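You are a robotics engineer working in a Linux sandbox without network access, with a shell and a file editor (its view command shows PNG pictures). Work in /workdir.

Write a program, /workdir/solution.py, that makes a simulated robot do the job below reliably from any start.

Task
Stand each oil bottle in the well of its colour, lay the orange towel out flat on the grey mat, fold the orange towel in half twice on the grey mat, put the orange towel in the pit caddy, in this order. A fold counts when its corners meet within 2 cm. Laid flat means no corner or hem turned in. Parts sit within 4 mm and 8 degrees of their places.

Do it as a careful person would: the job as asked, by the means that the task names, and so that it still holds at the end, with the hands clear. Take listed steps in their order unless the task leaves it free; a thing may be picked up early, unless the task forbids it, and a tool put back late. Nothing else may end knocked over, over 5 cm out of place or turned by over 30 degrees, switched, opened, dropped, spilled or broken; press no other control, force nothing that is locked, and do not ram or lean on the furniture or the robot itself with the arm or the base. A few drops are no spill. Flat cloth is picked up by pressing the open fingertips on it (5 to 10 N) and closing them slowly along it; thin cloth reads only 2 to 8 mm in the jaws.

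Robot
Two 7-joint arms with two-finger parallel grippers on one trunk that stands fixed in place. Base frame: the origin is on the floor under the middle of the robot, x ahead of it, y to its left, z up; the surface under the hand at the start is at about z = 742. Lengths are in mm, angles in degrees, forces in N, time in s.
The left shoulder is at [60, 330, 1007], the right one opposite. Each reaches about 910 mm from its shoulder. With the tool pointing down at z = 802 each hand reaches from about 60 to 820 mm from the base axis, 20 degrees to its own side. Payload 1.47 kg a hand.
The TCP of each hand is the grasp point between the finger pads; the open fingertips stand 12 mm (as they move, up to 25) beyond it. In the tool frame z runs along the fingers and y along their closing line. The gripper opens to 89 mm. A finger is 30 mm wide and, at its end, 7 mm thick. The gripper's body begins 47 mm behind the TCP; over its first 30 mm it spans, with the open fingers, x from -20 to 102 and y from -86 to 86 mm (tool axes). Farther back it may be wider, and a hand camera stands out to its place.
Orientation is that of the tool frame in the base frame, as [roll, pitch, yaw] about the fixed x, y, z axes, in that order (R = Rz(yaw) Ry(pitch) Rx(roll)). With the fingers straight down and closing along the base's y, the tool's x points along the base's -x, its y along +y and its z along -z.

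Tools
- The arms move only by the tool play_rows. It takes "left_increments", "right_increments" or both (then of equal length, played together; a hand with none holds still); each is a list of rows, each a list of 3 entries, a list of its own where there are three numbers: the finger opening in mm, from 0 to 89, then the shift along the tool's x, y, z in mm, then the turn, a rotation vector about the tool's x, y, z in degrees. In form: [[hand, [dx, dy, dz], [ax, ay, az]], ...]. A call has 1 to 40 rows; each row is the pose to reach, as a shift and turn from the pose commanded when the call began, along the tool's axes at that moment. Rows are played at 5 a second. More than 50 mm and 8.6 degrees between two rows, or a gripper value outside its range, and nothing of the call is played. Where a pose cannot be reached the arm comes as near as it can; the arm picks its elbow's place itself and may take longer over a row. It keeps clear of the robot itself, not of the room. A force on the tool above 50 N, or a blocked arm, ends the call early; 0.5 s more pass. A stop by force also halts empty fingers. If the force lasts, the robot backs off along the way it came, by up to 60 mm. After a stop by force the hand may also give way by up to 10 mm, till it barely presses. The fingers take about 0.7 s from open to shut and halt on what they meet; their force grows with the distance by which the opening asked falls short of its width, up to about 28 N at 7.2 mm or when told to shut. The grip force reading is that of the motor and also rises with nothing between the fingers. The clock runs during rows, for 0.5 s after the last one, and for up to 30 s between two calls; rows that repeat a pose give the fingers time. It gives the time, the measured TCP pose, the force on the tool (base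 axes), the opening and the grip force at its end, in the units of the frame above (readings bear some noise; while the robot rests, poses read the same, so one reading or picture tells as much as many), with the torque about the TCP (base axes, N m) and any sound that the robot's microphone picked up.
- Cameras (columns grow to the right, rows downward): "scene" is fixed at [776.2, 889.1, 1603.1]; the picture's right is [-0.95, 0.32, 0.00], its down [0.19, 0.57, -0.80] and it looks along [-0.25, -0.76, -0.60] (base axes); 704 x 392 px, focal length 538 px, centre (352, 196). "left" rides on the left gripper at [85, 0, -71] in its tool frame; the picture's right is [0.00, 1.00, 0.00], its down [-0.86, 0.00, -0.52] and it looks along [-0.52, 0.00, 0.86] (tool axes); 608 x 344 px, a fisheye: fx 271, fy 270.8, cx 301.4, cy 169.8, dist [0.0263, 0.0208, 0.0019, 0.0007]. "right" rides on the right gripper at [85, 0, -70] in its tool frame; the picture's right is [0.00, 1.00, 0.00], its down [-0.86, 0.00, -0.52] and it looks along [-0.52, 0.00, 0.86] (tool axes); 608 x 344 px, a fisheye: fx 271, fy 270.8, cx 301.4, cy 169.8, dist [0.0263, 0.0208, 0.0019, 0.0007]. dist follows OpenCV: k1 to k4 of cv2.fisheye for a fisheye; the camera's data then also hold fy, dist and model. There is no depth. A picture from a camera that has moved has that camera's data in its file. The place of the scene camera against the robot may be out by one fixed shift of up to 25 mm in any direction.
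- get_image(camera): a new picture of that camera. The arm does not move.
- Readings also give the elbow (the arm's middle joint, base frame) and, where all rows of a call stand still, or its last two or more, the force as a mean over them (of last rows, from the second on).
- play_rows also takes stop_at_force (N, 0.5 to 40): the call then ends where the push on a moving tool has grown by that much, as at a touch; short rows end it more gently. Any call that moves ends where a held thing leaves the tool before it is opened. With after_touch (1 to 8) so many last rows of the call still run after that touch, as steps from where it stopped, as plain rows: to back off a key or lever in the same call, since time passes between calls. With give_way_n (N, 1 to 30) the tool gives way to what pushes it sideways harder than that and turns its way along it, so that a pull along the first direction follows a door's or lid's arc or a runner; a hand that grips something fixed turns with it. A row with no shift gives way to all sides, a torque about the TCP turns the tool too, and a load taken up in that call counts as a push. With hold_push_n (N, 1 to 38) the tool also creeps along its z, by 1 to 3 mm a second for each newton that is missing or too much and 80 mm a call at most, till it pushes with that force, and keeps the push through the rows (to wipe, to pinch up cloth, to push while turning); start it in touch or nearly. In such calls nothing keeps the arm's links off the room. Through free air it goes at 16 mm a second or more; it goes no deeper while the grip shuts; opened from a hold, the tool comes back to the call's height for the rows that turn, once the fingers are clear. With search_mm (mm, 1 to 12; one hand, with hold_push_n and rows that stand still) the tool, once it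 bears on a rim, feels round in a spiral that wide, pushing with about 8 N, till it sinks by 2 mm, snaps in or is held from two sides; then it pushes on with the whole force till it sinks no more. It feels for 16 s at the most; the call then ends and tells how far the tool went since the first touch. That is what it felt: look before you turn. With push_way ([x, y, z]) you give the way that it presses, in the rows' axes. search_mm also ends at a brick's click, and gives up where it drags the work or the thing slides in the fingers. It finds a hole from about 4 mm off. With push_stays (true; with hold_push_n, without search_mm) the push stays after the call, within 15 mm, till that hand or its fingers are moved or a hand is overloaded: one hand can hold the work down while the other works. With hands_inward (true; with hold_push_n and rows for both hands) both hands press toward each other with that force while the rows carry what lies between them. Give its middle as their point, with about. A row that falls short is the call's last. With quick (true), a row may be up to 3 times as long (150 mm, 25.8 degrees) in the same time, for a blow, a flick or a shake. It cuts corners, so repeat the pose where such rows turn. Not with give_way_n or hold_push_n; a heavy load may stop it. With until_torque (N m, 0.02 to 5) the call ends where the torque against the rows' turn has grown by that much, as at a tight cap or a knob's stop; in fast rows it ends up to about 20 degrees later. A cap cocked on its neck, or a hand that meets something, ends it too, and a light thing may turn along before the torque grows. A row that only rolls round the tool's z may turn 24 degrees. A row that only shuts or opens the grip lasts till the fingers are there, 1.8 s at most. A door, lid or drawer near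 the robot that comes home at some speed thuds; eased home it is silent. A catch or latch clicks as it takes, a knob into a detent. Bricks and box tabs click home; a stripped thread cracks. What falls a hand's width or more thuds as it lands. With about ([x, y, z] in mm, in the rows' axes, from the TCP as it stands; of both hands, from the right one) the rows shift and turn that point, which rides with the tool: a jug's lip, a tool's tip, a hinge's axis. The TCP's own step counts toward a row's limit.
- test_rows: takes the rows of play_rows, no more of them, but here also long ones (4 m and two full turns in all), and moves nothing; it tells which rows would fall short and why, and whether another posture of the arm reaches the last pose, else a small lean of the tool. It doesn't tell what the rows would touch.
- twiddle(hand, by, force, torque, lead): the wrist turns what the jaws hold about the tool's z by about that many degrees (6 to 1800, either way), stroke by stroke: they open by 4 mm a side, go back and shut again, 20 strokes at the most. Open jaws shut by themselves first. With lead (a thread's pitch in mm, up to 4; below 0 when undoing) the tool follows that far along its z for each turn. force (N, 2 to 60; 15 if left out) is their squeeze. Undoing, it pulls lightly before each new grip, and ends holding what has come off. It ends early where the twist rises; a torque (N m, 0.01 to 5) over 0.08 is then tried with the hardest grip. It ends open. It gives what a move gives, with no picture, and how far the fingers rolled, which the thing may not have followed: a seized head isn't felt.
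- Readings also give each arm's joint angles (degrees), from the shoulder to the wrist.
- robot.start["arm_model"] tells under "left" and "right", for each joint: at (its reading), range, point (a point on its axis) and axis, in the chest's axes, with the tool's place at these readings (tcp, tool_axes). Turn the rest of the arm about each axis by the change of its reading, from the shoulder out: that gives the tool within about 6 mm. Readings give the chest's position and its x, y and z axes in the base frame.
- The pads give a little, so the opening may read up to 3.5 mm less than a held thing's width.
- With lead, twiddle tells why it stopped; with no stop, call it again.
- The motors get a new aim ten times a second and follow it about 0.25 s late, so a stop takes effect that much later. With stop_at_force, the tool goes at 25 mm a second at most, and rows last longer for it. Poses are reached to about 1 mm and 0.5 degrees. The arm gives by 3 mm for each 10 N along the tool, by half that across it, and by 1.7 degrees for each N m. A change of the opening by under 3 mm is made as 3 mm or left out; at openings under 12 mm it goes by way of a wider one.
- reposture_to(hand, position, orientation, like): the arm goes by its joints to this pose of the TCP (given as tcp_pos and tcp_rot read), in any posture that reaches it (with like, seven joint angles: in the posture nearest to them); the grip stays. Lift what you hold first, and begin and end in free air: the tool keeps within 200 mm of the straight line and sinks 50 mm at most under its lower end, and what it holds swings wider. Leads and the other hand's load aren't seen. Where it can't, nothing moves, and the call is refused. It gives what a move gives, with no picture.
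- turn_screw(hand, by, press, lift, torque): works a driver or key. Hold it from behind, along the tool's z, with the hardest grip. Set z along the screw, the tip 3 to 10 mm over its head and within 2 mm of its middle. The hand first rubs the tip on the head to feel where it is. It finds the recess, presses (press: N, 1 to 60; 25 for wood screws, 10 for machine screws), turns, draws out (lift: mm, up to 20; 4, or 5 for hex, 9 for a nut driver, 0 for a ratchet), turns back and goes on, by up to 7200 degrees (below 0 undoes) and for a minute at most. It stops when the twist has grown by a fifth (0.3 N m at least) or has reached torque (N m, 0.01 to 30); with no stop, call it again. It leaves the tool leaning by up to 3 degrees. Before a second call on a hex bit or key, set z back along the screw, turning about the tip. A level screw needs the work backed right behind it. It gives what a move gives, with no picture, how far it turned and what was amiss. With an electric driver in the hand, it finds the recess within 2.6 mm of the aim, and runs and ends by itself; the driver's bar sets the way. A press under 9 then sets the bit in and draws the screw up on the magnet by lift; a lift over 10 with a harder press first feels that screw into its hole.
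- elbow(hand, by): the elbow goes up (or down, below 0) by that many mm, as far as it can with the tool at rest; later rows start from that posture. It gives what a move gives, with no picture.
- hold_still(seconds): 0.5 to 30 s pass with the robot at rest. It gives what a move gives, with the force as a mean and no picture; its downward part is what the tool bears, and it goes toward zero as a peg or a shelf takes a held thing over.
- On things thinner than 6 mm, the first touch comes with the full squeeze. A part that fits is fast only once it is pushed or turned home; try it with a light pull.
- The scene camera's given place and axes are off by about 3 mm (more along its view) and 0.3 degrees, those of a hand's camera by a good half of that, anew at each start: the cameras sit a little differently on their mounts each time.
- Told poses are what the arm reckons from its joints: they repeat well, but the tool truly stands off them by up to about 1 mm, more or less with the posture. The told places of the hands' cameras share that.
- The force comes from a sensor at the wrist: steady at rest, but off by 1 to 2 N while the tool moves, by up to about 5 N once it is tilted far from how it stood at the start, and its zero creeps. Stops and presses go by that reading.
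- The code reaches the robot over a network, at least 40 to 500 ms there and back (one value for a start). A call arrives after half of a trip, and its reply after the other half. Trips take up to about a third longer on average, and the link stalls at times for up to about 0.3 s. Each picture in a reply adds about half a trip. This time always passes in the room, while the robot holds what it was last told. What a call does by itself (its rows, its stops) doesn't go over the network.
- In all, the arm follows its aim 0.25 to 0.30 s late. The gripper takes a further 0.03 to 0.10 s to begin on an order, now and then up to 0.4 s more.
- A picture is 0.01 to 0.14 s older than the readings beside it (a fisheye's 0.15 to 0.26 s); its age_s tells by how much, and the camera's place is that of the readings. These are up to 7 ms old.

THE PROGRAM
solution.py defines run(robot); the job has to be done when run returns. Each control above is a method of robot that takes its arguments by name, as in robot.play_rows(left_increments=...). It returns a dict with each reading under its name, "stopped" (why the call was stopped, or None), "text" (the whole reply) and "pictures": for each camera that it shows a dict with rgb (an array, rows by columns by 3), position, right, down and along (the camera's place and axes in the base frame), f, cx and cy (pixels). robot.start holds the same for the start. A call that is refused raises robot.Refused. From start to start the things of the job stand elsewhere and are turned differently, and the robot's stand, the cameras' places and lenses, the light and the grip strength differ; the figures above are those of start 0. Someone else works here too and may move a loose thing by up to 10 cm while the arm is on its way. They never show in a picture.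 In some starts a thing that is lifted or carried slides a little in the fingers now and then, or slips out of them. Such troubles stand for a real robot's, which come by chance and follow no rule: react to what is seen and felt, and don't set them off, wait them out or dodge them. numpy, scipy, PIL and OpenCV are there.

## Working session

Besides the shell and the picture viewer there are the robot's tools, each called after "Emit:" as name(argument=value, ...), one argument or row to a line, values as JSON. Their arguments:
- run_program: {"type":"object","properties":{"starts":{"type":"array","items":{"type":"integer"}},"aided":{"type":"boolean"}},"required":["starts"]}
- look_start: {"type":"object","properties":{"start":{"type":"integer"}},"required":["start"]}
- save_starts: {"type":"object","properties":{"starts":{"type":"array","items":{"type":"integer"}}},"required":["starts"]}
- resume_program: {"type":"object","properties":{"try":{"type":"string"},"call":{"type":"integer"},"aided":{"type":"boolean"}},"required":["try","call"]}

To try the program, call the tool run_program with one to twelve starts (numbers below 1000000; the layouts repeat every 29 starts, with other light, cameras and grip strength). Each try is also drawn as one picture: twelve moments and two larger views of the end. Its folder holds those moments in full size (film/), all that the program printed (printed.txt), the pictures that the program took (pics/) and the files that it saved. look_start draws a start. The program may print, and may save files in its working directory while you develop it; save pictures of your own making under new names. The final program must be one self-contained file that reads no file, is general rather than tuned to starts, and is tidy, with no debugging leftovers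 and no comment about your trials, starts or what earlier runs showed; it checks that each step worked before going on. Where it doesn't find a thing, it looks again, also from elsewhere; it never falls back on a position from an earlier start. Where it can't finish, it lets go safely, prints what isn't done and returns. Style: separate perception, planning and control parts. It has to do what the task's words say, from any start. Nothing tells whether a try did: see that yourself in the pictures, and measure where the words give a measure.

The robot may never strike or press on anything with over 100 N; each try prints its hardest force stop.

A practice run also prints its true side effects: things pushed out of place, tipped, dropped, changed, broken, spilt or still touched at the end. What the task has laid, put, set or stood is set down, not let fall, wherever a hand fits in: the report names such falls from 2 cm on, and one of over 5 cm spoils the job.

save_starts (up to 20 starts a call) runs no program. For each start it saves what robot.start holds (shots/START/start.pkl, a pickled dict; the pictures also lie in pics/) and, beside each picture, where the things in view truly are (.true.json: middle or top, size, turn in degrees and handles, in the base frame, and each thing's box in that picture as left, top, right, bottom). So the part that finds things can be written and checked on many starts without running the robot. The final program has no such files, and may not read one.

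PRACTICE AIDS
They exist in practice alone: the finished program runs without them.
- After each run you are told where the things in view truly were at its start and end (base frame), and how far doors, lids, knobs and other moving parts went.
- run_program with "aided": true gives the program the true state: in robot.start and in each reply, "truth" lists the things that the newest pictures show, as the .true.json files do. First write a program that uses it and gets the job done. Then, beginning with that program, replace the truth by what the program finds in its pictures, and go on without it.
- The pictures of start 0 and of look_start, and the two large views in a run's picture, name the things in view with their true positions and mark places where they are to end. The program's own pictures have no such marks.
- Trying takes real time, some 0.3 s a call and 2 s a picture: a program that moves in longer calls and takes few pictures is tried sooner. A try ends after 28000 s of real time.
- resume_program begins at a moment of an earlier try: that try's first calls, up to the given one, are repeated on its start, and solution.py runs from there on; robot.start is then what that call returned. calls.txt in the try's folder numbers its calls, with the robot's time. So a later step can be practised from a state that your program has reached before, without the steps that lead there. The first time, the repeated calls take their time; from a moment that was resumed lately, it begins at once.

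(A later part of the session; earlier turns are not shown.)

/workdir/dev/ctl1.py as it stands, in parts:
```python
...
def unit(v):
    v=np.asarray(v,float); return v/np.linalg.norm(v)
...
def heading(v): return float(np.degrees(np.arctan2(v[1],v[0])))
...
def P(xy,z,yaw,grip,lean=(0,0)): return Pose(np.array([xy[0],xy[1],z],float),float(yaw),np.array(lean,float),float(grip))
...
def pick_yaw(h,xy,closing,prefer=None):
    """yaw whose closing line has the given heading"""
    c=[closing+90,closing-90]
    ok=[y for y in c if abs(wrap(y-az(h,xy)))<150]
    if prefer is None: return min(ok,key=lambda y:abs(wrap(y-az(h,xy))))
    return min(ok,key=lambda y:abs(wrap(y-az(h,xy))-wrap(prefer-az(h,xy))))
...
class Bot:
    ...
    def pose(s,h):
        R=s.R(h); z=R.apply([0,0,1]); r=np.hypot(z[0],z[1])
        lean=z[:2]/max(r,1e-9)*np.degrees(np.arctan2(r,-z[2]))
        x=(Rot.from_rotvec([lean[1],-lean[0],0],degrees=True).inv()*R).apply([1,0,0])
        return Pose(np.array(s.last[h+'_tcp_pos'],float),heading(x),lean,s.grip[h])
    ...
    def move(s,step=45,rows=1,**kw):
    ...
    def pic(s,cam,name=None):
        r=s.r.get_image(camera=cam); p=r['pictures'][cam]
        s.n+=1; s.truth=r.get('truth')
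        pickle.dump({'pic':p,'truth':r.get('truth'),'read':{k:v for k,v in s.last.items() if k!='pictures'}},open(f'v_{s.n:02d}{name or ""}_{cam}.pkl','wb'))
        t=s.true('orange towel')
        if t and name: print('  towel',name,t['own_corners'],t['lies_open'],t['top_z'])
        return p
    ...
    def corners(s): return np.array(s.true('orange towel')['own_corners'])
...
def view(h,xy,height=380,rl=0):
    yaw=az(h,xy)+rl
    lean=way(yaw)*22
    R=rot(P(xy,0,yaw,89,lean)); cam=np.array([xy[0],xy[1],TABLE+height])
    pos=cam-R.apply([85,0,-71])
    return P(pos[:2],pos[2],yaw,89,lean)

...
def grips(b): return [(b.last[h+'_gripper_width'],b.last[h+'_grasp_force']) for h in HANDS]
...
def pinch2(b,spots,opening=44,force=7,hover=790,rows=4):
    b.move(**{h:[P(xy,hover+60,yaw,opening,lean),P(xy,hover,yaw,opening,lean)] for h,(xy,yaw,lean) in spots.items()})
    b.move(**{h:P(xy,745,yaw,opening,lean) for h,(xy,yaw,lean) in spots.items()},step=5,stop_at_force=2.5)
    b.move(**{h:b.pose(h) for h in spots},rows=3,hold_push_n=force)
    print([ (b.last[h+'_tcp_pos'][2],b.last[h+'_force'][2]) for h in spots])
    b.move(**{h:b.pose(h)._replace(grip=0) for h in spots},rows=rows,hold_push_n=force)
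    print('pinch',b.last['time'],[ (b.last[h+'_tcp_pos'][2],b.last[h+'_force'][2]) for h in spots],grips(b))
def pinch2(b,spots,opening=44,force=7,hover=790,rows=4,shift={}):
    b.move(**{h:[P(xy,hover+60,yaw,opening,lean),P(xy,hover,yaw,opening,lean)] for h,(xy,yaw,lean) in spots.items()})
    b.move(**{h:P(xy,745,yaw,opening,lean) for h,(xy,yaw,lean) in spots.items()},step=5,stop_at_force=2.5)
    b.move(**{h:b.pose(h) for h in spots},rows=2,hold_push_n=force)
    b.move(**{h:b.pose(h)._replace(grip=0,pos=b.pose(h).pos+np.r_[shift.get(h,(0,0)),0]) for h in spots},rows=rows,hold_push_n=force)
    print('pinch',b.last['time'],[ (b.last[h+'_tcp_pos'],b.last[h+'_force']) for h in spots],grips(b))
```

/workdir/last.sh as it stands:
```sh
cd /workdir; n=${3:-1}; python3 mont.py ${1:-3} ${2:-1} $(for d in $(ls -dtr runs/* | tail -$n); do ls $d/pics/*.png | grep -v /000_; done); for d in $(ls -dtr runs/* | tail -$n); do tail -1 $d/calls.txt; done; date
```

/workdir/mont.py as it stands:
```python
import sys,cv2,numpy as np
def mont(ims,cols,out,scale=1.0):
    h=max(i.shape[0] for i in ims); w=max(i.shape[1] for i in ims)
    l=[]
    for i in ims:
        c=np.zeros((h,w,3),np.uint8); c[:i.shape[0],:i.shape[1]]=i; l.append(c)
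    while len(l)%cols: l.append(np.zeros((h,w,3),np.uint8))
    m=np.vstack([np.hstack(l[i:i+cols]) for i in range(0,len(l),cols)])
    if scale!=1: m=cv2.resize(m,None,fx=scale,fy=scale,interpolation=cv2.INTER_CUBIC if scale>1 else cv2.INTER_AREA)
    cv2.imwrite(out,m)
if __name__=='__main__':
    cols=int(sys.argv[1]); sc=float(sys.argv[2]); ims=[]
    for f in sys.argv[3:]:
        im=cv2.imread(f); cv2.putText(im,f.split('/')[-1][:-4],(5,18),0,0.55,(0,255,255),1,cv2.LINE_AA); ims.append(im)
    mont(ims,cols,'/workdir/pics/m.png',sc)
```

Emit:
resume_program(
  try="014_start0",
  call=56,
  aided=true,
)

```text
start 0: the program ran to its end; ended at 147 s after 15 calls; force stops 0; side effects: none; picture: runs/016_start0/film.png
truly, at the start (base frame, mm): pit caddy middle [676.0, 47.0, 760.0], turned -89.0 degrees; green capped oil middle [625.0, -11.0, 791.0], turned -89.0 degrees; yellow capped oil middle [622.0, 101.0, 791.0], turned -89.0 degrees; red capped oil middle [674.0, 19.0, 791.0], turned -89.0 degrees; blue capped oil middle [624.0, 45.0, 791.0], turned -89.0 degrees; purple capped oil middle [673.0, 75.0, 791.0], turned -89.0 degrees; orange towel middle [386.0, 120.0, 760.0], its own corners [[385.0, 91.0, 743.0], [489.0, 131.0, 750.0], [405.0, 220.0, 757.0], [407.0, 7.0, 743.0]], 27% lying open; grey mat top [565.0, -305.0, 741.0], turned 90.0 degrees; pit caddy top [696.0, 47.0, 744.0], turned 91.0 degrees; brown spares carton right bottom flap middle [599.0, 415.0, 744.0], turned to -0.0 degrees (shut 90.0, open 0.0); red tape gun middle [724.0, 252.0, 769.0], turned 10.0 degrees
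truly, at the end (base frame, mm): pit caddy middle [676.0, 47.0, 760.0], turned -89.0 degrees; green capped oil middle [625.0, -11.0, 791.0], turned -89.0 degrees; yellow capped oil middle [622.0, 101.0, 791.0], turned -89.0 degrees; red capped oil middle [674.0, 19.0, 791.0], turned -89.0 degrees; blue capped oil middle [624.0, 45.0, 791.0], turned -89.0 degrees; purple capped oil middle [673.0, 75.0, 791.0], turned -89.0 degrees; orange towel middle [479.0, -289.0, 761.0], its own corners [[569.0, -284.0, 745.0], [538.0, -246.0, 746.0], [579.0, -254.0, 746.0], [558.0, -279.0, 744.0]], 24% lying open; grey mat top [565.0, -305.0, 741.0], turned 90.0 degrees; pit caddy top [696.0, 47.0, 744.0], turned 91.0 degrees; brown spares carton right bottom flap middle [599.0, 415.0, 744.0], turned to -0.0 degrees (shut 90.0, open 0.0); brown spares carton back bottom flap middle [595.0, 445.0, 751.0], turned to 0.0 degrees (shut 90.0, open 0.0); brown spares carton right wall middle [682.0, 415.0, 744.0], turned to 2.0 degrees (shut 90.0, open 0.0); folded club t-shirt middle [445.0, -655.0, 771.0], turned -89.0 degrees; brown spares carton back wall middle [682.0, 445.0, 751.0], turned to 178.0 degrees (shut 90.0, open 0.0); folded club t-shirt middle [455.0, -650.0, 750.0], turned -91.0 degrees; red tape gun middle [724.0, 252.0, 769.0], turned 10.0 degrees
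truly, parts that move: brown spares carton right bottom flap turns from 90 (shut) to 0 (open) degrees: -0 at the start, -0 to -0 on the way, -0 at the end; brown spares carton back bottom flap turns from 90 (shut) to 0 (open) degrees: 0 at the start, 0 to 0 on the way, 0 at the end; brown spares carton right wall turns from 90 (shut) to 0 (open) degrees: 2 at the start, 2 to 2 on the way, 2 at the end; brown spares carton back wall turns from 90 (shut) to 0 (open) degrees: 178 at the start, 178 to 178 on the way, 178 at the end; brown spares carton front bottom flap turns from 90 (shut) to 0 (open) degrees: 0 at the start, 0 to 0 on the way, 0 at the end; brown spares carton left bottom flap turns from 90 (shut) to 0 (open) degrees: 0 at the start, 0 to 0 on the way, 0 at the end
pinch 131.6 [([498.2, -270.5, 773.5], [-1.2, 0.2, 10.2])] [(88.8, 0.0), (9.5, 27.3)]
  towel grip [[560.0, -385.0, 749.0], [561.0, -176.0, 747.0], [571.0, -173.0, 753.0], [567.0, -381.0, 753.0]] 0.44 782.0
  towel hang [[586.0, -223.0, 796.0], [545.0, -196.0, 794.0], [569.0, -182.0, 803.0], [562.0, -237.0, 787.0]] 0.14 912.0
  towel laid [[570.0, -285.0, 746.0], [539.0, -246.0, 752.0], [565.0, -246.0, 754.0], [558.0, -280.0, 744.0]] 0.23 794.0
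[(88.8, 0.1), (8.8, 26.8)]
  towel laid [[569.0, -284.0, 745.0], [538.0, -246.0, 746.0], [579.0, -254.0, 746.0], [558.0, -279.0, 744.0]] 0.24 786.0
```

```bash
cd /workdir; sh last.sh 3 0.8
```

```text
71 147.0 s get_image
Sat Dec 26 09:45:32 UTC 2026
```

View /workdir/pics/m.png

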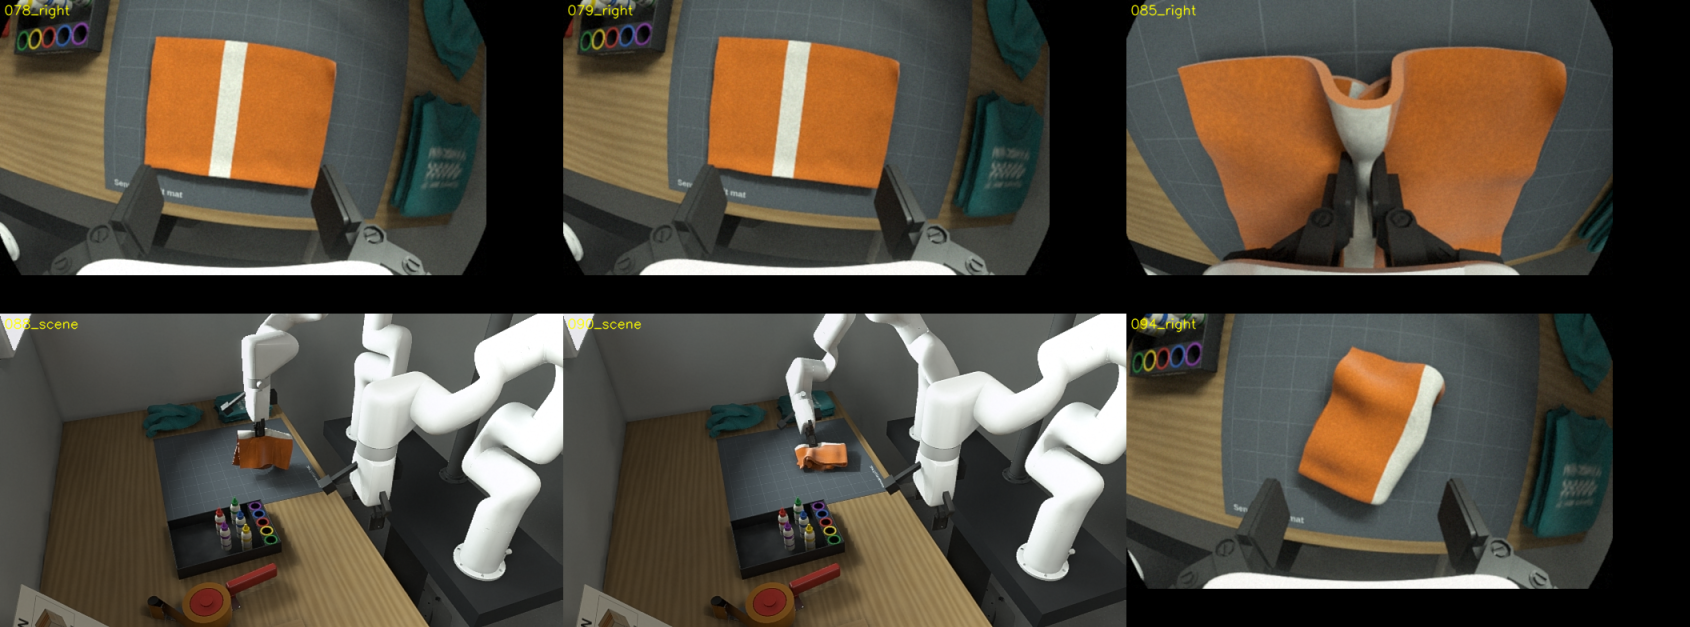

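```bash
cd /workdir; cat > dev/e12.py <<'EOF'
def run(robot):
    b=Bot(robot)
    b.pic('right'); m=np.array([565,-305,741])
    c=b.corners()[:,:2]
    u=unit(c[1]+c[2]-c[0]-c[3]); v=np.array([u[1],-u[0]]); yaw=heading(v)
    mid=c.mean(0)-v*75
    p=mid-u*(127-27)
    pinch2(b,{'right':(p,yaw,(0,0))},opening=44,force=9,rows=6)
    b.pic('right','grip')
    b.move(right=[P(mid+u*s,z,yaw,0,-u*l) for s,z,l in [(-85,810,0),(-50,850,0),(0,868,10)]],step=15)
    b.pic('scene','hang');b.pic('right')
    b.move(right=[P(mid+u*s,z,yaw,0,-u*l) for s,z,l in [(50,850,25),(90,815,40),(108,790,45)]],step=15)
    b.pic('scene','laid'); print(grips(b))
    b.move(right=b.pose('right')._replace(grip=44),rows=3)
    b.move(right=b.pose('right')._replace(pos=b.pose('right').pos+np.r_[u*40,45]),step=15)
    b.move(right=view('right',mid+u*60,280))
    b.pic('right','laid')
EOF
cat dev/ctl1.py dev/e12.py > solution.py
```

```text
(no output)
```

Emit:
resume_program(
  try="014_start0",
  call=56,
  aided=true,
)

```text
start 0: the program ran to its end; ended at 144 s after 15 calls; force stops 0; side effects: none; picture: runs/017_start0/film.png
truly, at the start (base frame, mm): pit caddy middle [676.0, 47.0, 760.0], turned -89.0 degrees; green capped oil middle [625.0, -11.0, 791.0], turned -89.0 degrees; yellow capped oil middle [622.0, 101.0, 791.0], turned -89.0 degrees; red capped oil middle [674.0, 19.0, 791.0], turned -89.0 degrees; blue capped oil middle [624.0, 45.0, 791.0], turned -89.0 degrees; purple capped oil middle [673.0, 75.0, 791.0], turned -89.0 degrees; orange towel middle [386.0, 120.0, 760.0], its own corners [[385.0, 91.0, 743.0], [489.0, 131.0, 750.0], [405.0, 220.0, 757.0], [407.0, 7.0, 743.0]], 27% lying open; grey mat top [565.0, -305.0, 741.0],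 turned 90.0 degrees; pit caddy top [696.0, 47.0, 744.0], turned 91.0 degrees; brown spares carton right bottom flap middle [599.0, 415.0, 744.0], turned to -0.0 degrees (shut 90.0, open 0.0); red tape gun middle [724.0, 252.0, 769.0], turned 10.0 degrees
truly, at the end (base frame, mm): pit caddy middle [676.0, 47.0, 760.0], turned -89.0 degrees; green capped oil middle [625.0, -11.0, 791.0], turned -89.0 degrees; yellow capped oil middle [622.0, 101.0, 791.0], turned -89.0 degrees; red capped oil middle [674.0, 19.0, 791.0], turned -89.0 degrees; blue capped oil middle [624.0, 45.0, 791.0], turned -89.0 degrees; purple capped oil middle [673.0, 75.0, 791.0], turned -89.0 degrees; orange towel middle [474.0, -207.0, 754.0], its own corners [[558.0, -144.0, 762.0], [560.0, -168.0, 744.0], [569.0, -164.0, 750.0], [557.0, -124.0, 754.0]], 29% lying open; grey mat top [565.0, -305.0, 741.0], turned 90.0 degrees; pit caddy top [696.0, 47.0, 744.0], turned 91.0 degrees; brown spares carton right bottom flap middle [599.0, 415.0, 744.0], turned to -0.0 degrees (shut 90.0, open 0.0); brown spares carton back bottom flap middle [595.0, 445.0, 751.0], turned to 0.0 degrees (shut 90.0, open 0.0); brown spares carton right wall middle [682.0, 415.0, 744.0], turned to 2.0 degrees (shut 90.0, open 0.0); brown spares carton back wall middle [682.0, 445.0, 751.0], turned to 178.0 degrees (shut 90.0, open 0.0); red tape gun middle [724.0, 252.0, 769.0], turned 10.0 degrees; brown spares carton front bottom flap middle [595.0, 585.0, 742.0], turned to 0.0 degrees (shut 90.0, open 0.0); brown spares carton left bottom flap middle [599.0, 615.0, 748.0], turned to 0.0 degrees (shut 90.0, open 0.0)
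truly, parts that move: brown spares carton right bottom flap turns from 90 (shut) to 0 (open) degrees: -0 at the start, -0 to -0 on the way, -0 at the end; brown spares carton back bottom flap turns from 90 (shut) to 0 (open) degrees: 0 at the start, 0 to 0 on the way, 0 at the end; brown spares carton right wall turns from 90 (shut) to 0 (open) degrees: 2 at the start, 2 to 2 on the way, 2 at the end; brown spares carton back wall turns from 90 (shut) to 0 (open) degrees: 178 at the start, 178 to 178 on the way, 178 at the end; brown spares carton front bottom flap turns from 90 (shut) to 0 (open) degrees: 0 at the start, 0 to 0 on the way, 0 at the end; brown spares carton left bottom flap turns from 90 (shut) to 0 (open) degrees: 0 at the start, 0 to 0 on the way, 0 at the end
pinch 131.2 [([481.8, -375.1, 774.2], [-0.3, 0.5, 9.9])] [(88.8, 0.0), (10.5, 26.3)]
  towel grip [[542.0, -415.0, 747.0], [559.0, -168.0, 746.0], [569.0, -164.0, 752.0], [548.0, -416.0, 751.0]] 0.47 768.0
  towel hang [[539.0, -317.0, 837.0], [559.0, -168.0, 746.0], [569.0, -164.0, 752.0], [544.0, -320.0, 842.0]] 0.3 855.0
  towel laid [[547.0, -212.0, 794.0], [559.0, -167.0, 746.0], [569.0, -164.0, 752.0], [552.0, -209.0, 798.0]] 0.23 817.0
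[(88.8, 0.1), (8.0, 20.6)]
  towel laid [[558.0, -144.0, 762.0], [560.0, -168.0, 744.0], [569.0, -164.0, 750.0], [557.0, -124.0, 754.0]] 0.29 773.0
```

```bash
cd /workdir; sh last.sh 3 0.8
```

```text
71 144.2 s get_image
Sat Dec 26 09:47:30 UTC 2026
```

View /workdir/pics/m.png

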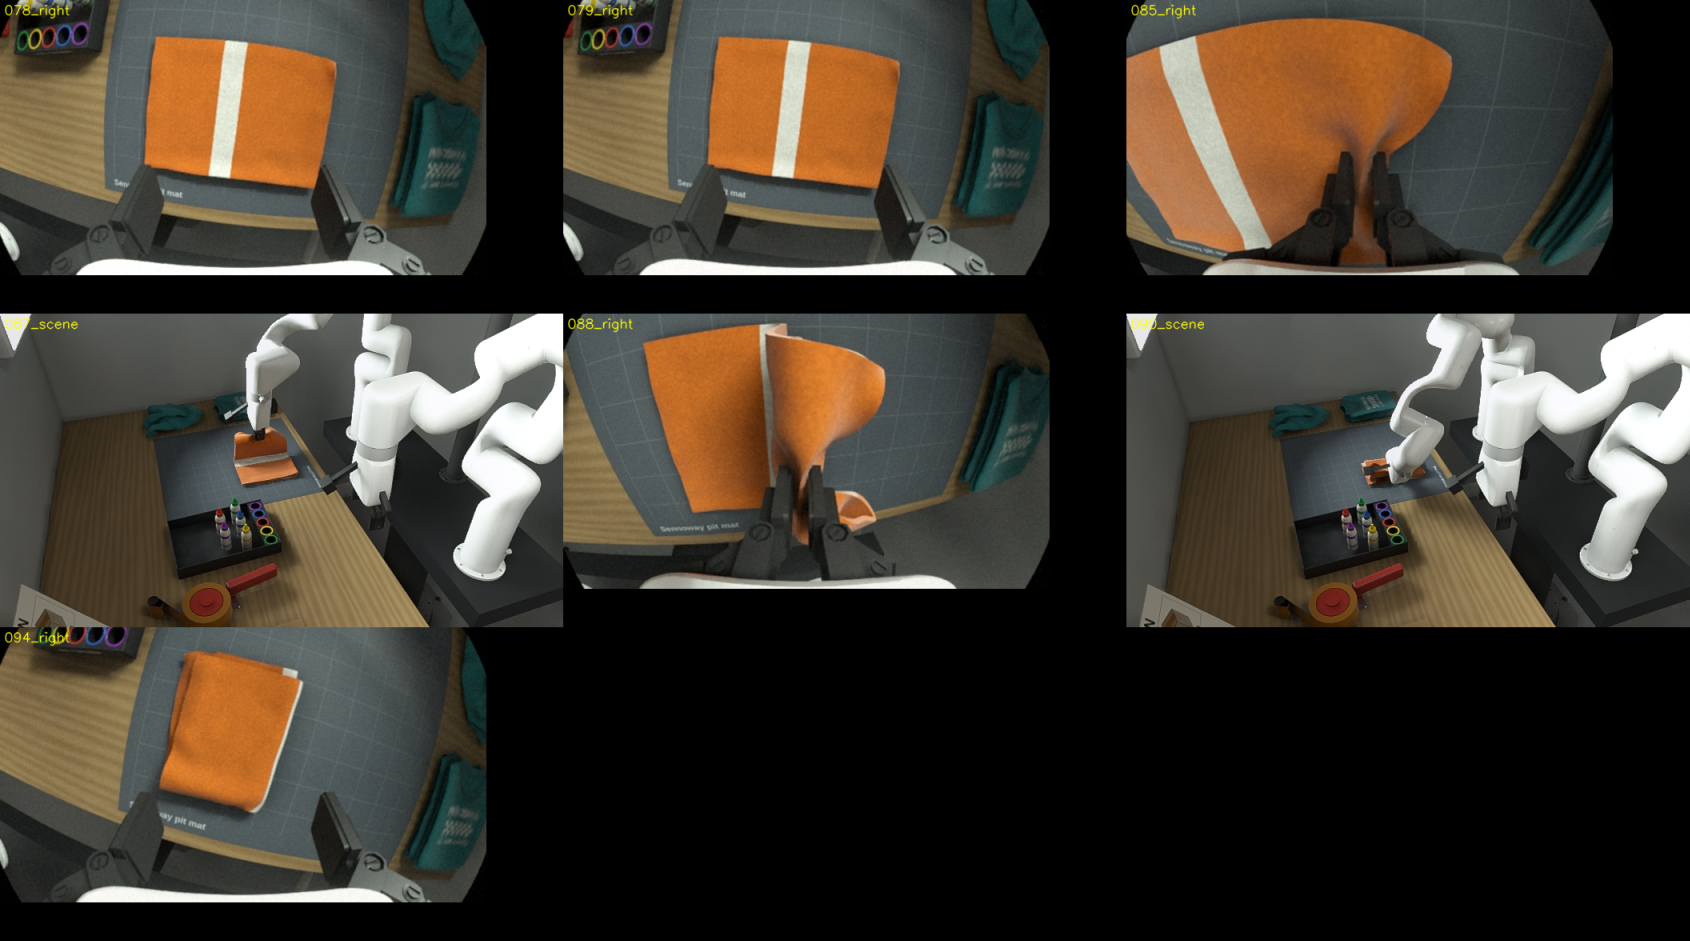

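```bash
cd /workdir; cat >> dev/ctl1.py <<'EOF'
def flip(b,h,src,dst,opening=44,force=8,inset=27,short=4,side=0,lean=45,apex=0.78,zend=790,pics=True,shift=True):
    """src: middle of the edge that moves, dst: middle of the edge it goes to"""
    u=unit(dst-src); L=np.linalg.norm(dst-src); n=np.array([-u[1],u[0]])
    yaw=pick_yaw(h,src,heading(u))
    p=src+u*inset; sh=u*(opening/2-4) if shift else u*0
    pinch2(b,{h:(p,yaw,(0,0))},opening=opening,force=force,rows=6,shift={h:sh})
    if pics: b.pic(h,'grip')
    a=inset+opening/2; r=L/2-a; mid=src+u*L/2
    path=[]
    for t in (0.2,0.35,0.5,0.65,0.8,0.92,1.0):
        l=lean*np.clip((t-0.35)/0.55,0,1)
        s=-r*np.cos(np.pi*t)-short*t; z=745+(zend-18-745)*t+apex*r*np.sin(np.pi*t)
        tip=mid+u*s+n*side*t
        path.append(P(tip+u*25*np.sin(np.radians(l)),z+25*np.cos(np.radians(l)),yaw,0,-u*l))
    b.move(**{h:path[:3]},step=15)
    if pics: b.pic('scene','hang');b.pic(h)
    b.move(**{h:path[3:]},step=15)
    if pics: b.pic('scene','laid')
    print(grips(b))
    b.move(**{h:b.pose(h)._replace(grip=opening)},rows=3)
    b.move(**{h:b.pose(h)._replace(pos=b.pose(h).pos+np.r_[u*40,45])},step=15)
EOF
cat > dev/e13.py <<'EOF'
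def run(robot):
    b=Bot(robot)
    b.pic('right','flat')
    c=b.corners()[:,:2]; o=np.argsort(c[:,0])
    near=c[o[:2]].mean(0); far=c[o[2:]].mean(0)
    flip(b,'right',far,near,zend=782)
    b.move(right=view('right',near+[90,0],330))
    b.pic('right','laid')
EOF
cat dev/ctl1.py dev/e13.py > solution.py
```

```text
(no output)
```

Emit:
resume_program(
  try="013_start0",
  call=37,
  aided=true,
)

```text
start 0: the program ran to its end; ended at 111 s after 15 calls; force stops 0; side effects: none; picture: runs/018_start0/film.png
truly, at the start (base frame, mm): pit caddy middle [676.0, 47.0, 760.0], turned -89.0 degrees; green capped oil middle [625.0, -11.0, 791.0], turned -89.0 degrees; yellow capped oil middle [622.0, 101.0, 791.0], turned -89.0 degrees; red capped oil middle [674.0, 19.0, 791.0], turned -89.0 degrees; blue capped oil middle [624.0, 45.0, 791.0], turned -89.0 degrees; purple capped oil middle [673.0, 75.0, 791.0], turned -89.0 degrees; orange towel middle [386.0, 120.0, 760.0], its own corners [[385.0, 91.0, 743.0], [489.0, 131.0, 750.0], [405.0, 220.0, 757.0], [407.0, 7.0, 743.0]], 27% lying open; grey mat top [565.0, -305.0, 741.0], turned 90.0 degrees; pit caddy top [696.0, 47.0, 744.0], turned 91.0 degrees; brown spares carton right bottom flap middle [599.0, 415.0, 744.0], turned to -0.0 degrees (shut 90.0, open 0.0); red tape gun middle [724.0, 252.0, 769.0], turned 10.0 degrees
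truly, at the end (base frame, mm): pit caddy middle [676.0, 47.0, 760.0], turned -89.0 degrees; green capped oil middle [625.0, -11.0, 791.0], turned -89.0 degrees; yellow capped oil middle [622.0, 101.0, 791.0], turned -89.0 degrees; red capped oil middle [674.0, 19.0, 791.0], turned -89.0 degrees; blue capped oil middle [624.0, 45.0, 791.0], turned -89.0 degrees; purple capped oil middle [673.0, 75.0, 791.0], turned -89.0 degrees; orange towel middle [449.0, -291.0, 751.0], its own corners [[357.0, -420.0, 744.0], [353.0, -172.0, 745.0], [442.0, -206.0, 750.0], [481.0, -309.0, 758.0]], 49% lying open; grey mat top [565.0, -305.0, 741.0], turned 90.0 degrees; pit caddy top [696.0, 47.0, 744.0], turned 91.0 degrees; brown spares carton right bottom flap middle [599.0, 415.0, 744.0], turned to -0.0 degrees (shut 90.0, open 0.0); brown spares carton back bottom flap middle [595.0, 445.0, 751.0], turned to 0.0 degrees (shut 90.0, open 0.0); brown spares carton right wall middle [682.0, 415.0, 744.0], turned to 2.0 degrees (shut 90.0, open 0.0); brown spares carton back wall middle [682.0, 445.0, 751.0], turned to 178.0 degrees (shut 90.0, open 0.0); folded club t-shirt middle [445.0, -655.0, 771.0], turned -89.0 degrees; folded club t-shirt middle [455.0, -650.0, 750.0], turned -91.0 degrees; red tape gun middle [724.0, 252.0, 769.0], turned 10.0 degrees
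truly, parts that move: brown spares carton right bottom flap turns from 90 (shut) to 0 (open) degrees: -0 at the start, -0 to -0 on the way, -0 at the end; brown spares carton back bottom flap turns from 90 (shut) to 0 (open) degrees: 0 at the start, 0 to 0 on the way, 0 at the end; brown spares carton right wall turns from 90 (shut) to 0 (open) degrees: 2 at the start, 2 to 2 on the way, 2 at the end; brown spares carton back wall turns from 90 (shut) to 0 (open) degrees: 178 at the start, 178 to 178 on the way, 178 at the end; brown spares carton front bottom flap turns from 90 (shut) to 0 (open) degrees: 0 at the start, 0 to 0 on the way, 0 at the end
  towel flat [[353.0, -416.0, 744.0], [349.0, -176.0, 745.0], [722.0, -157.0, 745.0], [722.0, -414.0, 747.0]] 1.0 756.0
pinch 93.7 [([679.8, -286.1, 770.5], [2.7, 0.0, 7.5])] [(88.8, 0.0), (7.5, 4.1)]
  towel grip [[359.0, -417.0, 744.0], [353.0, -174.0, 744.0], [727.0, -168.0, 744.0], [726.0, -404.0, 744.0]] 0.95 759.0
  towel hang [[359.0, -417.0, 744.0], [353.0, -174.0, 744.0], [502.0, -202.0, 784.0], [586.0, -317.0, 780.0]] 0.57 870.0
  towel laid [[359.0, -417.0, 744.0], [353.0, -174.0, 744.0], [443.0, -206.0, 750.0], [484.0, -309.0, 758.0]] 0.49 790.0
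[(88.8, 0.0), (4.5, 27.8)]
  towel laid [[357.0, -420.0, 744.0], [353.0, -172.0, 745.0], [442.0, -206.0, 750.0], [481.0, -309.0, 758.0]] 0.49 789.0
```

```bash
cd /workdir; sh last.sh 3 0.7
```

```text
52 110.9 s get_image
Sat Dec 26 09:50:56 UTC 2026
```

View /workdir/pics/m.png

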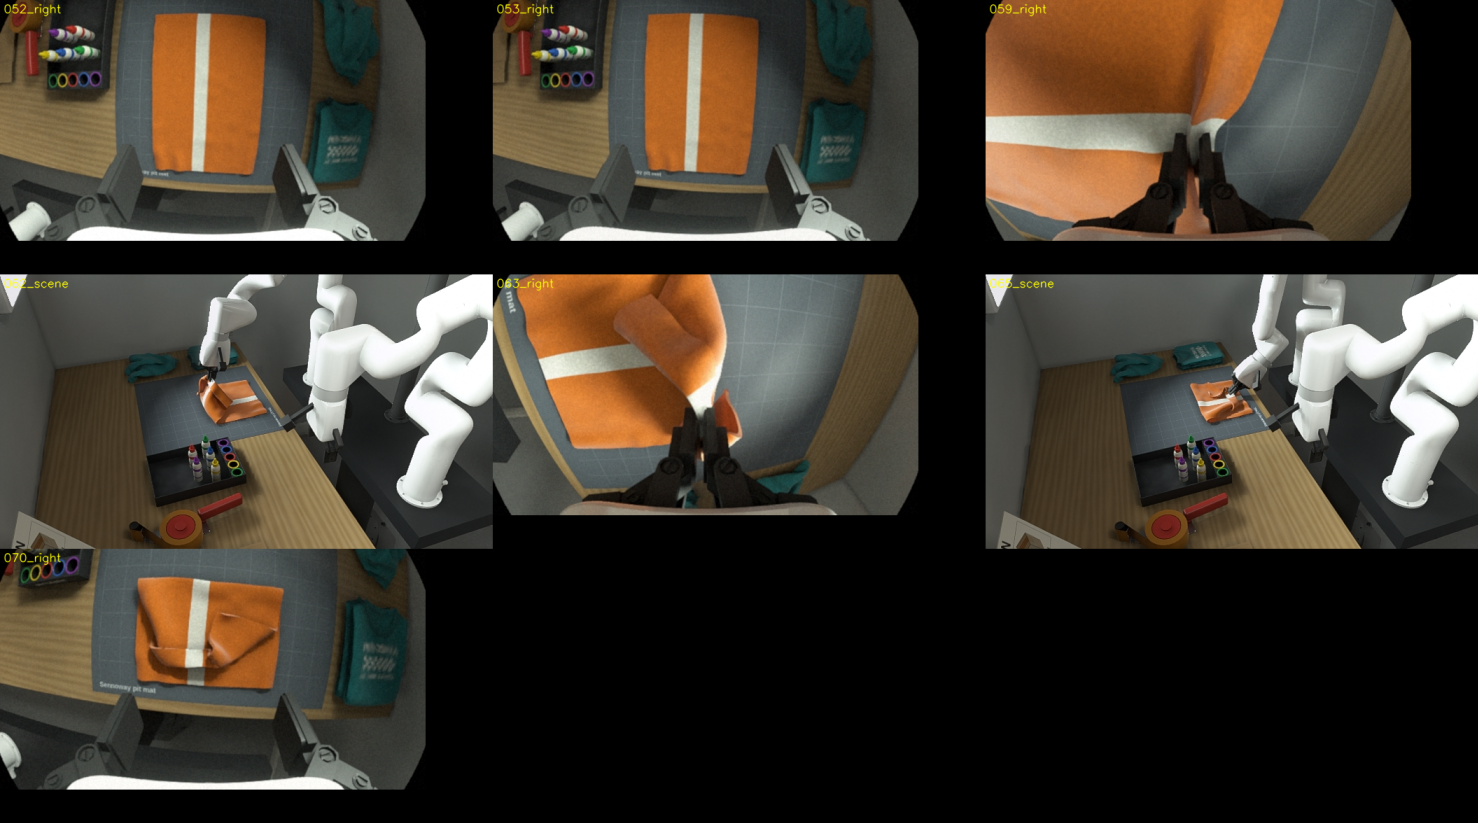

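```bash
cd /workdir; cat > dev/e14.py <<'EOF'
def run(robot):
    b=Bot(robot)
    b.pic('right')
    c=b.corners()[:,:2]
    u=unit(c[1]+c[2]-c[0]-c[3]); v=np.array([u[1],-u[0]])
    dst=(c[1]+c[2])/2-v*70; src=(c[0]+c[3])/2-v*70
    flip(b,'right',src,dst,force=9,short=4,inset=25,lean=50)
    b.move(right=view('right',dst-u*60,280))
    b.pic('right','laid')
EOF
cat dev/ctl1.py dev/e14.py > solution.py
```

```text
(no output)
```

Emit:
resume_program(
  try="014_start0",
  call=56,
  aided=true,
)

```text
start 0: the program ran to its end; ended at 143 s after 15 calls; force stops 0; side effects: none; picture: runs/019_start0/film.png
truly, at the start (base frame, mm): pit caddy middle [676.0, 47.0, 760.0], turned -89.0 degrees; green capped oil middle [625.0, -11.0, 791.0], turned -89.0 degrees; yellow capped oil middle [622.0, 101.0, 791.0], turned -89.0 degrees; red capped oil middle [674.0, 19.0, 791.0], turned -89.0 degrees; blue capped oil middle [624.0, 45.0, 791.0], turned -89.0 degrees; purple capped oil middle [673.0, 75.0, 791.0], turned -89.0 degrees; orange towel middle [386.0, 120.0, 760.0], its own corners [[385.0, 91.0, 743.0], [489.0, 131.0, 750.0], [405.0, 220.0, 757.0], [407.0, 7.0, 743.0]], 27% lying open; grey mat top [565.0, -305.0, 741.0], turned 90.0 degrees; pit caddy top [696.0, 47.0, 744.0], turned 91.0 degrees; brown spares carton right bottom flap middle [599.0, 415.0, 744.0], turned to -0.0 degrees (shut 90.0, open 0.0); red tape gun middle [724.0, 252.0, 769.0], turned 10.0 degrees
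truly, at the end (base frame, mm): pit caddy middle [676.0, 47.0, 760.0], turned -89.0 degrees; green capped oil middle [625.0, -11.0, 791.0], turned -89.0 degrees; yellow capped oil middle [622.0, 101.0, 791.0], turned -89.0 degrees; red capped oil middle [674.0, 19.0, 791.0], turned -89.0 degrees; blue capped oil middle [624.0, 45.0, 791.0], turned -89.0 degrees; purple capped oil middle [673.0, 75.0, 791.0], turned -89.0 degrees; orange towel middle [471.0, -208.0, 755.0], its own corners [[554.0, -152.0, 762.0], [557.0, -156.0, 745.0], [567.0, -152.0, 750.0], [555.0, -135.0, 753.0]], 27% lying open; grey mat top [565.0, -305.0, 741.0], turned 90.0 degrees; pit caddy top [696.0, 47.0, 744.0], turned 91.0 degrees; brown spares carton right bottom flap middle [599.0, 415.0, 744.0], turned to -0.0 degrees (shut 90.0, open 0.0); brown spares carton back bottom flap middle [595.0, 445.0, 751.0], turned to 0.0 degrees (shut 90.0, open 0.0); brown spares carton right wall middle [682.0, 415.0, 744.0], turned to 2.0 degrees (shut 90.0, open 0.0); brown spares carton back wall middle [682.0, 445.0, 751.0], turned to 178.0 degrees (shut 90.0, open 0.0); red tape gun middle [724.0, 252.0, 769.0], turned 10.0 degrees; brown spares carton front bottom flap middle [595.0, 585.0, 742.0], turned to 0.0 degrees (shut 90.0, open 0.0); brown spares carton left bottom flap middle [599.0, 615.0, 748.0], turned to 0.0 degrees (shut 90.0, open 0.0)
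truly, parts that move: brown spares carton right bottom flap turns from 90 (shut) to 0 (open) degrees: -0 at the start, -0 to -0 on the way, -0 at the end; brown spares carton back bottom flap turns from 90 (shut) to 0 (open) degrees: 0 at the start, 0 to 0 on the way, 0 at the end; brown spares carton right wall turns from 90 (shut) to 0 (open) degrees: 2 at the start, 2 to 2 on the way, 2 at the end; brown spares carton back wall turns from 90 (shut) to 0 (open) degrees: 178 at the start, 178 to 178 on the way, 178 at the end; brown spares carton front bottom flap turns from 90 (shut) to 0 (open) degrees: 0 at the start, 0 to 0 on the way, 0 at the end; brown spares carton left bottom flap turns from 90 (shut) to 0 (open) degrees: 0 at the start, 0 to 0 on the way, 0 at the end
pinch 130.8 [([486.2, -362.0, 774.6], [-0.1, -3.5, 10.2])] [(88.8, 0.0), (10.8, 26.3)]
  towel grip [[538.0, -404.0, 750.0], [556.0, -157.0, 746.0], [566.0, -153.0, 752.0], [543.0, -403.0, 755.0]] 0.47 766.0
  towel hang [[542.0, -313.0, 808.0], [556.0, -157.0, 746.0], [566.0, -153.0, 752.0], [547.0, -314.0, 815.0]] 0.33 831.0
  towel laid [[550.0, -232.0, 781.0], [557.0, -157.0, 746.0], [566.0, -153.0, 752.0], [554.0, -227.0, 789.0]] 0.24 811.0
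[(88.8, 0.1), (8.5, 19.3)]
  towel laid [[554.0, -152.0, 762.0], [557.0, -156.0, 745.0], [567.0, -152.0, 750.0], [555.0, -135.0, 753.0]] 0.27 776.0
```

```bash
cd /workdir; python3 mont.py 3 0.8 $(ls $(ls -dtr runs/* | tail -1)/pics/*right.png | tail -3); tail -1 $(ls -dtr runs/* | tail -1)/calls.txt
```

```text
71 143.1 s get_image
```

View /workdir/pics/m.png

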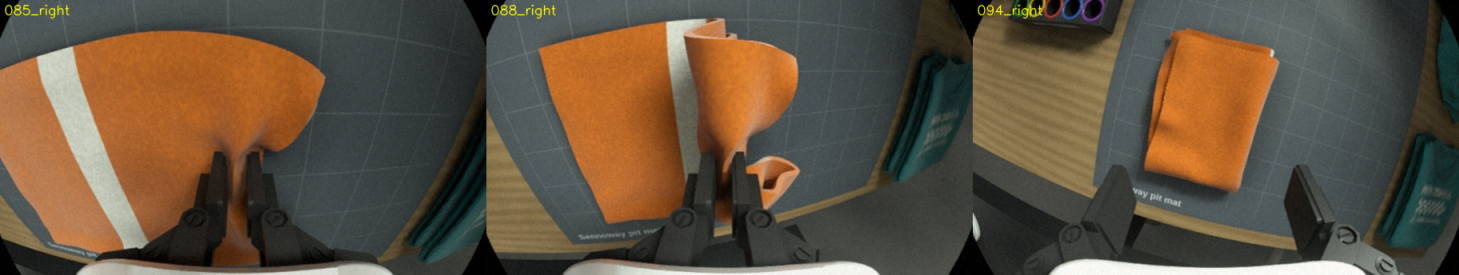

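```bash
cd /workdir; cat > dev/e15.py <<'EOF'
def run(robot):
    b=Bot(robot)
    b.pic('right')
    p=np.array([475,-215.]); yaw=-90
    pinch2(b,{'right':(p,yaw,(0,0))},opening=76,force=10,rows=8,hover=805)
    b.pic('right','grip')
    b.move(right=P(p,900,yaw,0),step=15)
    b.last=robot.hold_still(seconds=1)
    b.pic('scene','hang'); b.pic('right'); print(grips(b))
    q=p+[40,-100]
    b.move(right=P(q,900,yaw,0),step=25)
    b.move(right=P(q,785,yaw,0),step=10)
    b.pic('scene','down')
    b.move(right=b.pose('right')._replace(grip=70),rows=5)
    b.move(right=P(q,880,yaw,70),step=15)
    b.move(right=view('right',q,280))
    b.pic('right','laid')
EOF
cat dev/ctl1.py dev/e15.py > solution.py
```

```text
(no output)
```

Emit:
resume_program(
  try="019_start0",
  call=71,
  aided=true,
)

```text
start 0: the program ran to its end; ended at 174 s after 17 calls; force stops 0; side effects: none; picture: runs/020_start0/film.png
truly, at the start (base frame, mm): pit caddy middle [676.0, 47.0, 760.0], turned -89.0 degrees; green capped oil middle [625.0, -11.0, 791.0], turned -89.0 degrees; yellow capped oil middle [622.0, 101.0, 791.0], turned -89.0 degrees; red capped oil middle [674.0, 19.0, 791.0], turned -89.0 degrees; blue capped oil middle [624.0, 45.0, 791.0], turned -89.0 degrees; purple capped oil middle [673.0, 75.0, 791.0], turned -89.0 degrees; orange towel middle [386.0, 120.0, 760.0], its own corners [[385.0, 91.0, 743.0], [489.0, 131.0, 750.0], [405.0, 220.0, 757.0], [407.0, 7.0, 743.0]], 27% lying open; grey mat top [565.0, -305.0, 741.0], turned 90.0 degrees; pit caddy top [696.0, 47.0, 744.0], turned 91.0 degrees; brown spares carton right bottom flap middle [599.0, 415.0, 744.0], turned to -0.0 degrees (shut 90.0, open 0.0); red tape gun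 middle [724.0, 252.0, 769.0], turned 10.0 degrees
truly, at the end (base frame, mm): pit caddy middle [676.0, 47.0, 760.0], turned -89.0 degrees; green capped oil middle [625.0, -11.0, 791.0], turned -89.0 degrees; yellow capped oil middle [622.0, 101.0, 791.0], turned -89.0 degrees; red capped oil middle [674.0, 19.0, 791.0], turned -89.0 degrees; blue capped oil middle [624.0, 45.0, 791.0], turned -89.0 degrees; purple capped oil middle [673.0, 75.0, 791.0], turned -89.0 degrees; orange towel middle [520.0, -308.0, 762.0], its own corners [[574.0, -243.0, 757.0], [526.0, -267.0, 744.0], [571.0, -240.0, 744.0], [569.0, -225.0, 752.0]], 22% lying open; grey mat top [565.0, -305.0, 741.0], turned 90.0 degrees; pit caddy top [696.0, 47.0, 744.0], turned 91.0 degrees; brown spares carton right bottom flap middle [599.0, 415.0, 744.0], turned to -0.0 degrees (shut 90.0, open 0.0); brown spares carton back bottom flap middle [595.0, 445.0, 751.0], turned to 0.0 degrees (shut 90.0, open 0.0); folded club t-shirt middle [445.0, -655.0, 771.0], turned -89.0 degrees; folded club t-shirt middle [455.0, -650.0, 750.0], turned -91.0 degrees; brown spares carton right wall middle [682.0, 415.0, 744.0], turned to 2.0 degrees (shut 90.0, open 0.0); brown spares carton back wall middle [682.0, 445.0, 751.0], turned to 178.0 degrees (shut 90.0, open 0.0); red tape gun middle [724.0, 252.0, 769.0], turned 10.0 degrees
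truly, parts that move: brown spares carton right bottom flap turns from 90 (shut) to 0 (open) degrees: -0 at the start, -0 to -0 on the way, -0 at the end; brown spares carton back bottom flap turns from 90 (shut) to 0 (open) degrees: 0 at the start, 0 to 0 on the way, 0 at the end; brown spares carton right wall turns from 90 (shut) to 0 (open) degrees: 2 at the start, 2 to 2 on the way, 2 at the end; brown spares carton back wall turns from 90 (shut) to 0 (open) degrees: 178 at the start, 178 to 178 on the way, 178 at the end; brown spares carton front bottom flap turns from 90 (shut) to 0 (open) degrees: 0 at the start, 0 to 0 on the way, 0 at the end; brown spares carton left bottom flap turns from 90 (shut) to 0 (open) degrees: 0 at the start, 0 to 0 on the way, 0 at the end
pinch 155.1 [([478.2, -213.3, 780.9], [0.3, 0.5, 10.2])] [(88.8, 0.0), (18.8, 27.4)]
  towel grip [[539.0, -160.0, 763.0], [543.0, -161.0, 744.0], [553.0, -158.0, 749.0], [543.0, -140.0, 753.0]] 0.2 790.0
  t=157.6 r [ 473.5 -215.4  894.2] err [-1.5 -0.4 -5.8] 0.5d F [0.1, 0.1, -0.6] w 17.2/21.5 roll -105 q [40, -2, -24, 132, -2, 50, 106] 
  towel hang [[512.0, -157.0, 833.0], [484.0, -167.0, 792.0], [490.0, -157.0, 798.0], [503.0, -141.0, 813.0]] 0.12 902.0
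[(88.8, 0.1), (17.2, 22.4)]
  towel down [[568.0, -251.0, 759.0], [526.0, -265.0, 743.0], [567.0, -246.0, 744.0], [566.0, -233.0, 753.0]] 0.18 799.0
  t=170.5 r [ 512.9 -313.9  871.5] err [-2.1  1.1 -8.5] 0.4d F [0.1, 0.2, -0.4] w 69.5/0.1 roll -92 q [31, 5, -29, 129, 3, 47, 89] 
  towel laid [[574.0, -243.0, 757.0], [526.0, -267.0, 744.0], [571.0, -240.0, 744.0], [569.0, -225.0, 752.0]] 0.22 804.0
```

```bash
cd /workdir; python3 mont.py 3 0.8 $(ls $(ls -dtr runs/* | tail -1)/pics/*.png | tail -5); tail -1 $(ls -dtr runs/* | tail -1)/calls.txt
```

```text
88 174.2 s get_image
```

View /workdir/pics/m.png

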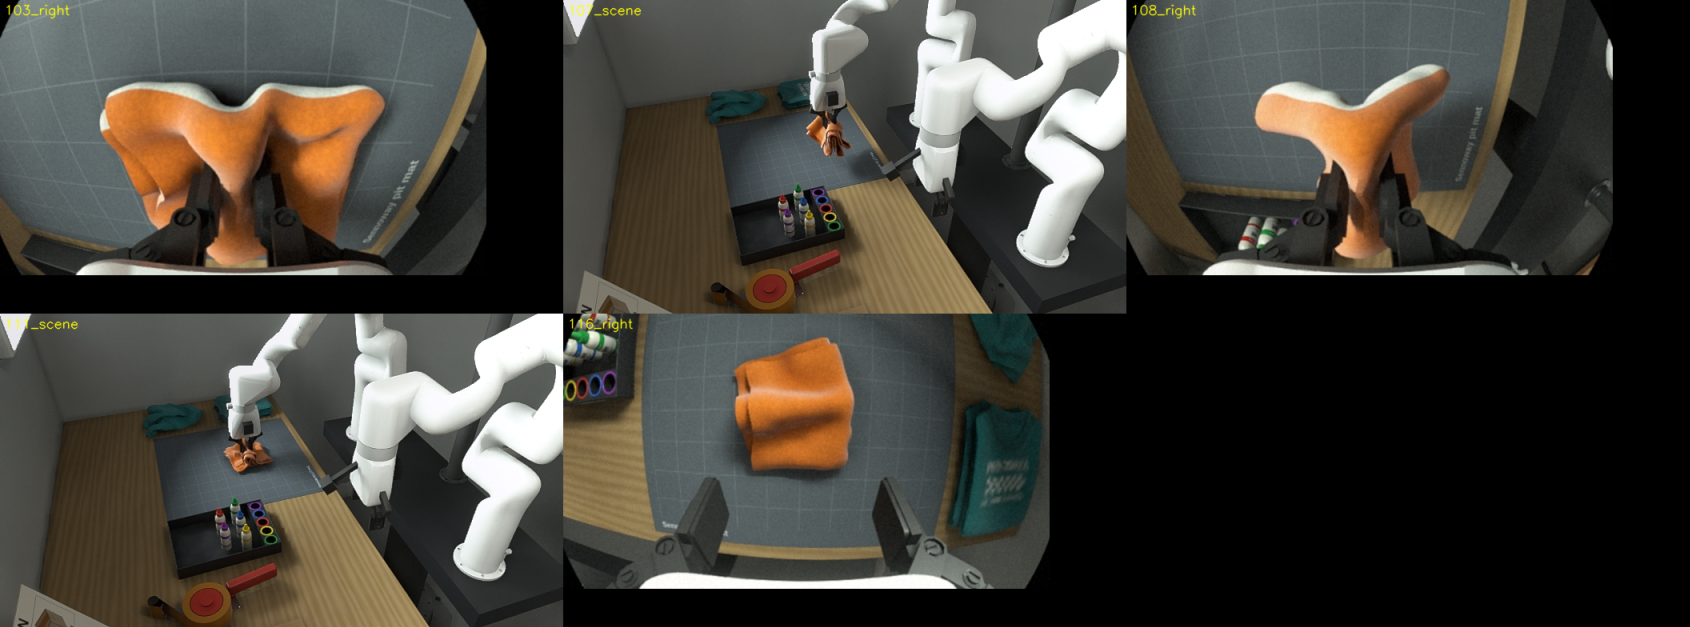

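```bash
cd /workdir; cat > dev/e16.py <<'EOF'
def run(robot):
    b=Bot(robot)
    b.pic('right')
    u=np.array([1,0.]); p=np.array([558-42,-150-55.]); yaw=-90
    pinch2(b,{'right':(p,yaw,(0,0))},opening=64,force=10,rows=8,hover=805)
    b.pic('right','grip')
    b.move(right=[P(p-u*20,840,yaw,0),P(p-u*70,900,yaw,0),P(p-u*90,960,yaw,0)],step=15)
    b.last=robot.hold_still(seconds=1)
    b.pic('scene','hang'); b.pic('right'); print(grips(b))
    q=p+[40,-100]
    b.move(right=P(q-u*120,940,yaw,0),step=25)
    b.move(right=[P(q+u*s,z,yaw,0,-u*l) for s,z,l in [(-110,905,5),(-70,860,15),(-30,820,20),(0,790,15)]],step=12)
    b.pic('scene','down')
    b.move(right=b.pose('right')._replace(grip=60),rows=5)
    b.move(right=P(q+u*15,880,yaw,60),step=15)
    b.move(right=view('right',q-u*50,280))
    b.pic('right','laid')
EOF
cat dev/ctl1.py dev/e16.py > solution.py
```

```text
(no output)
```

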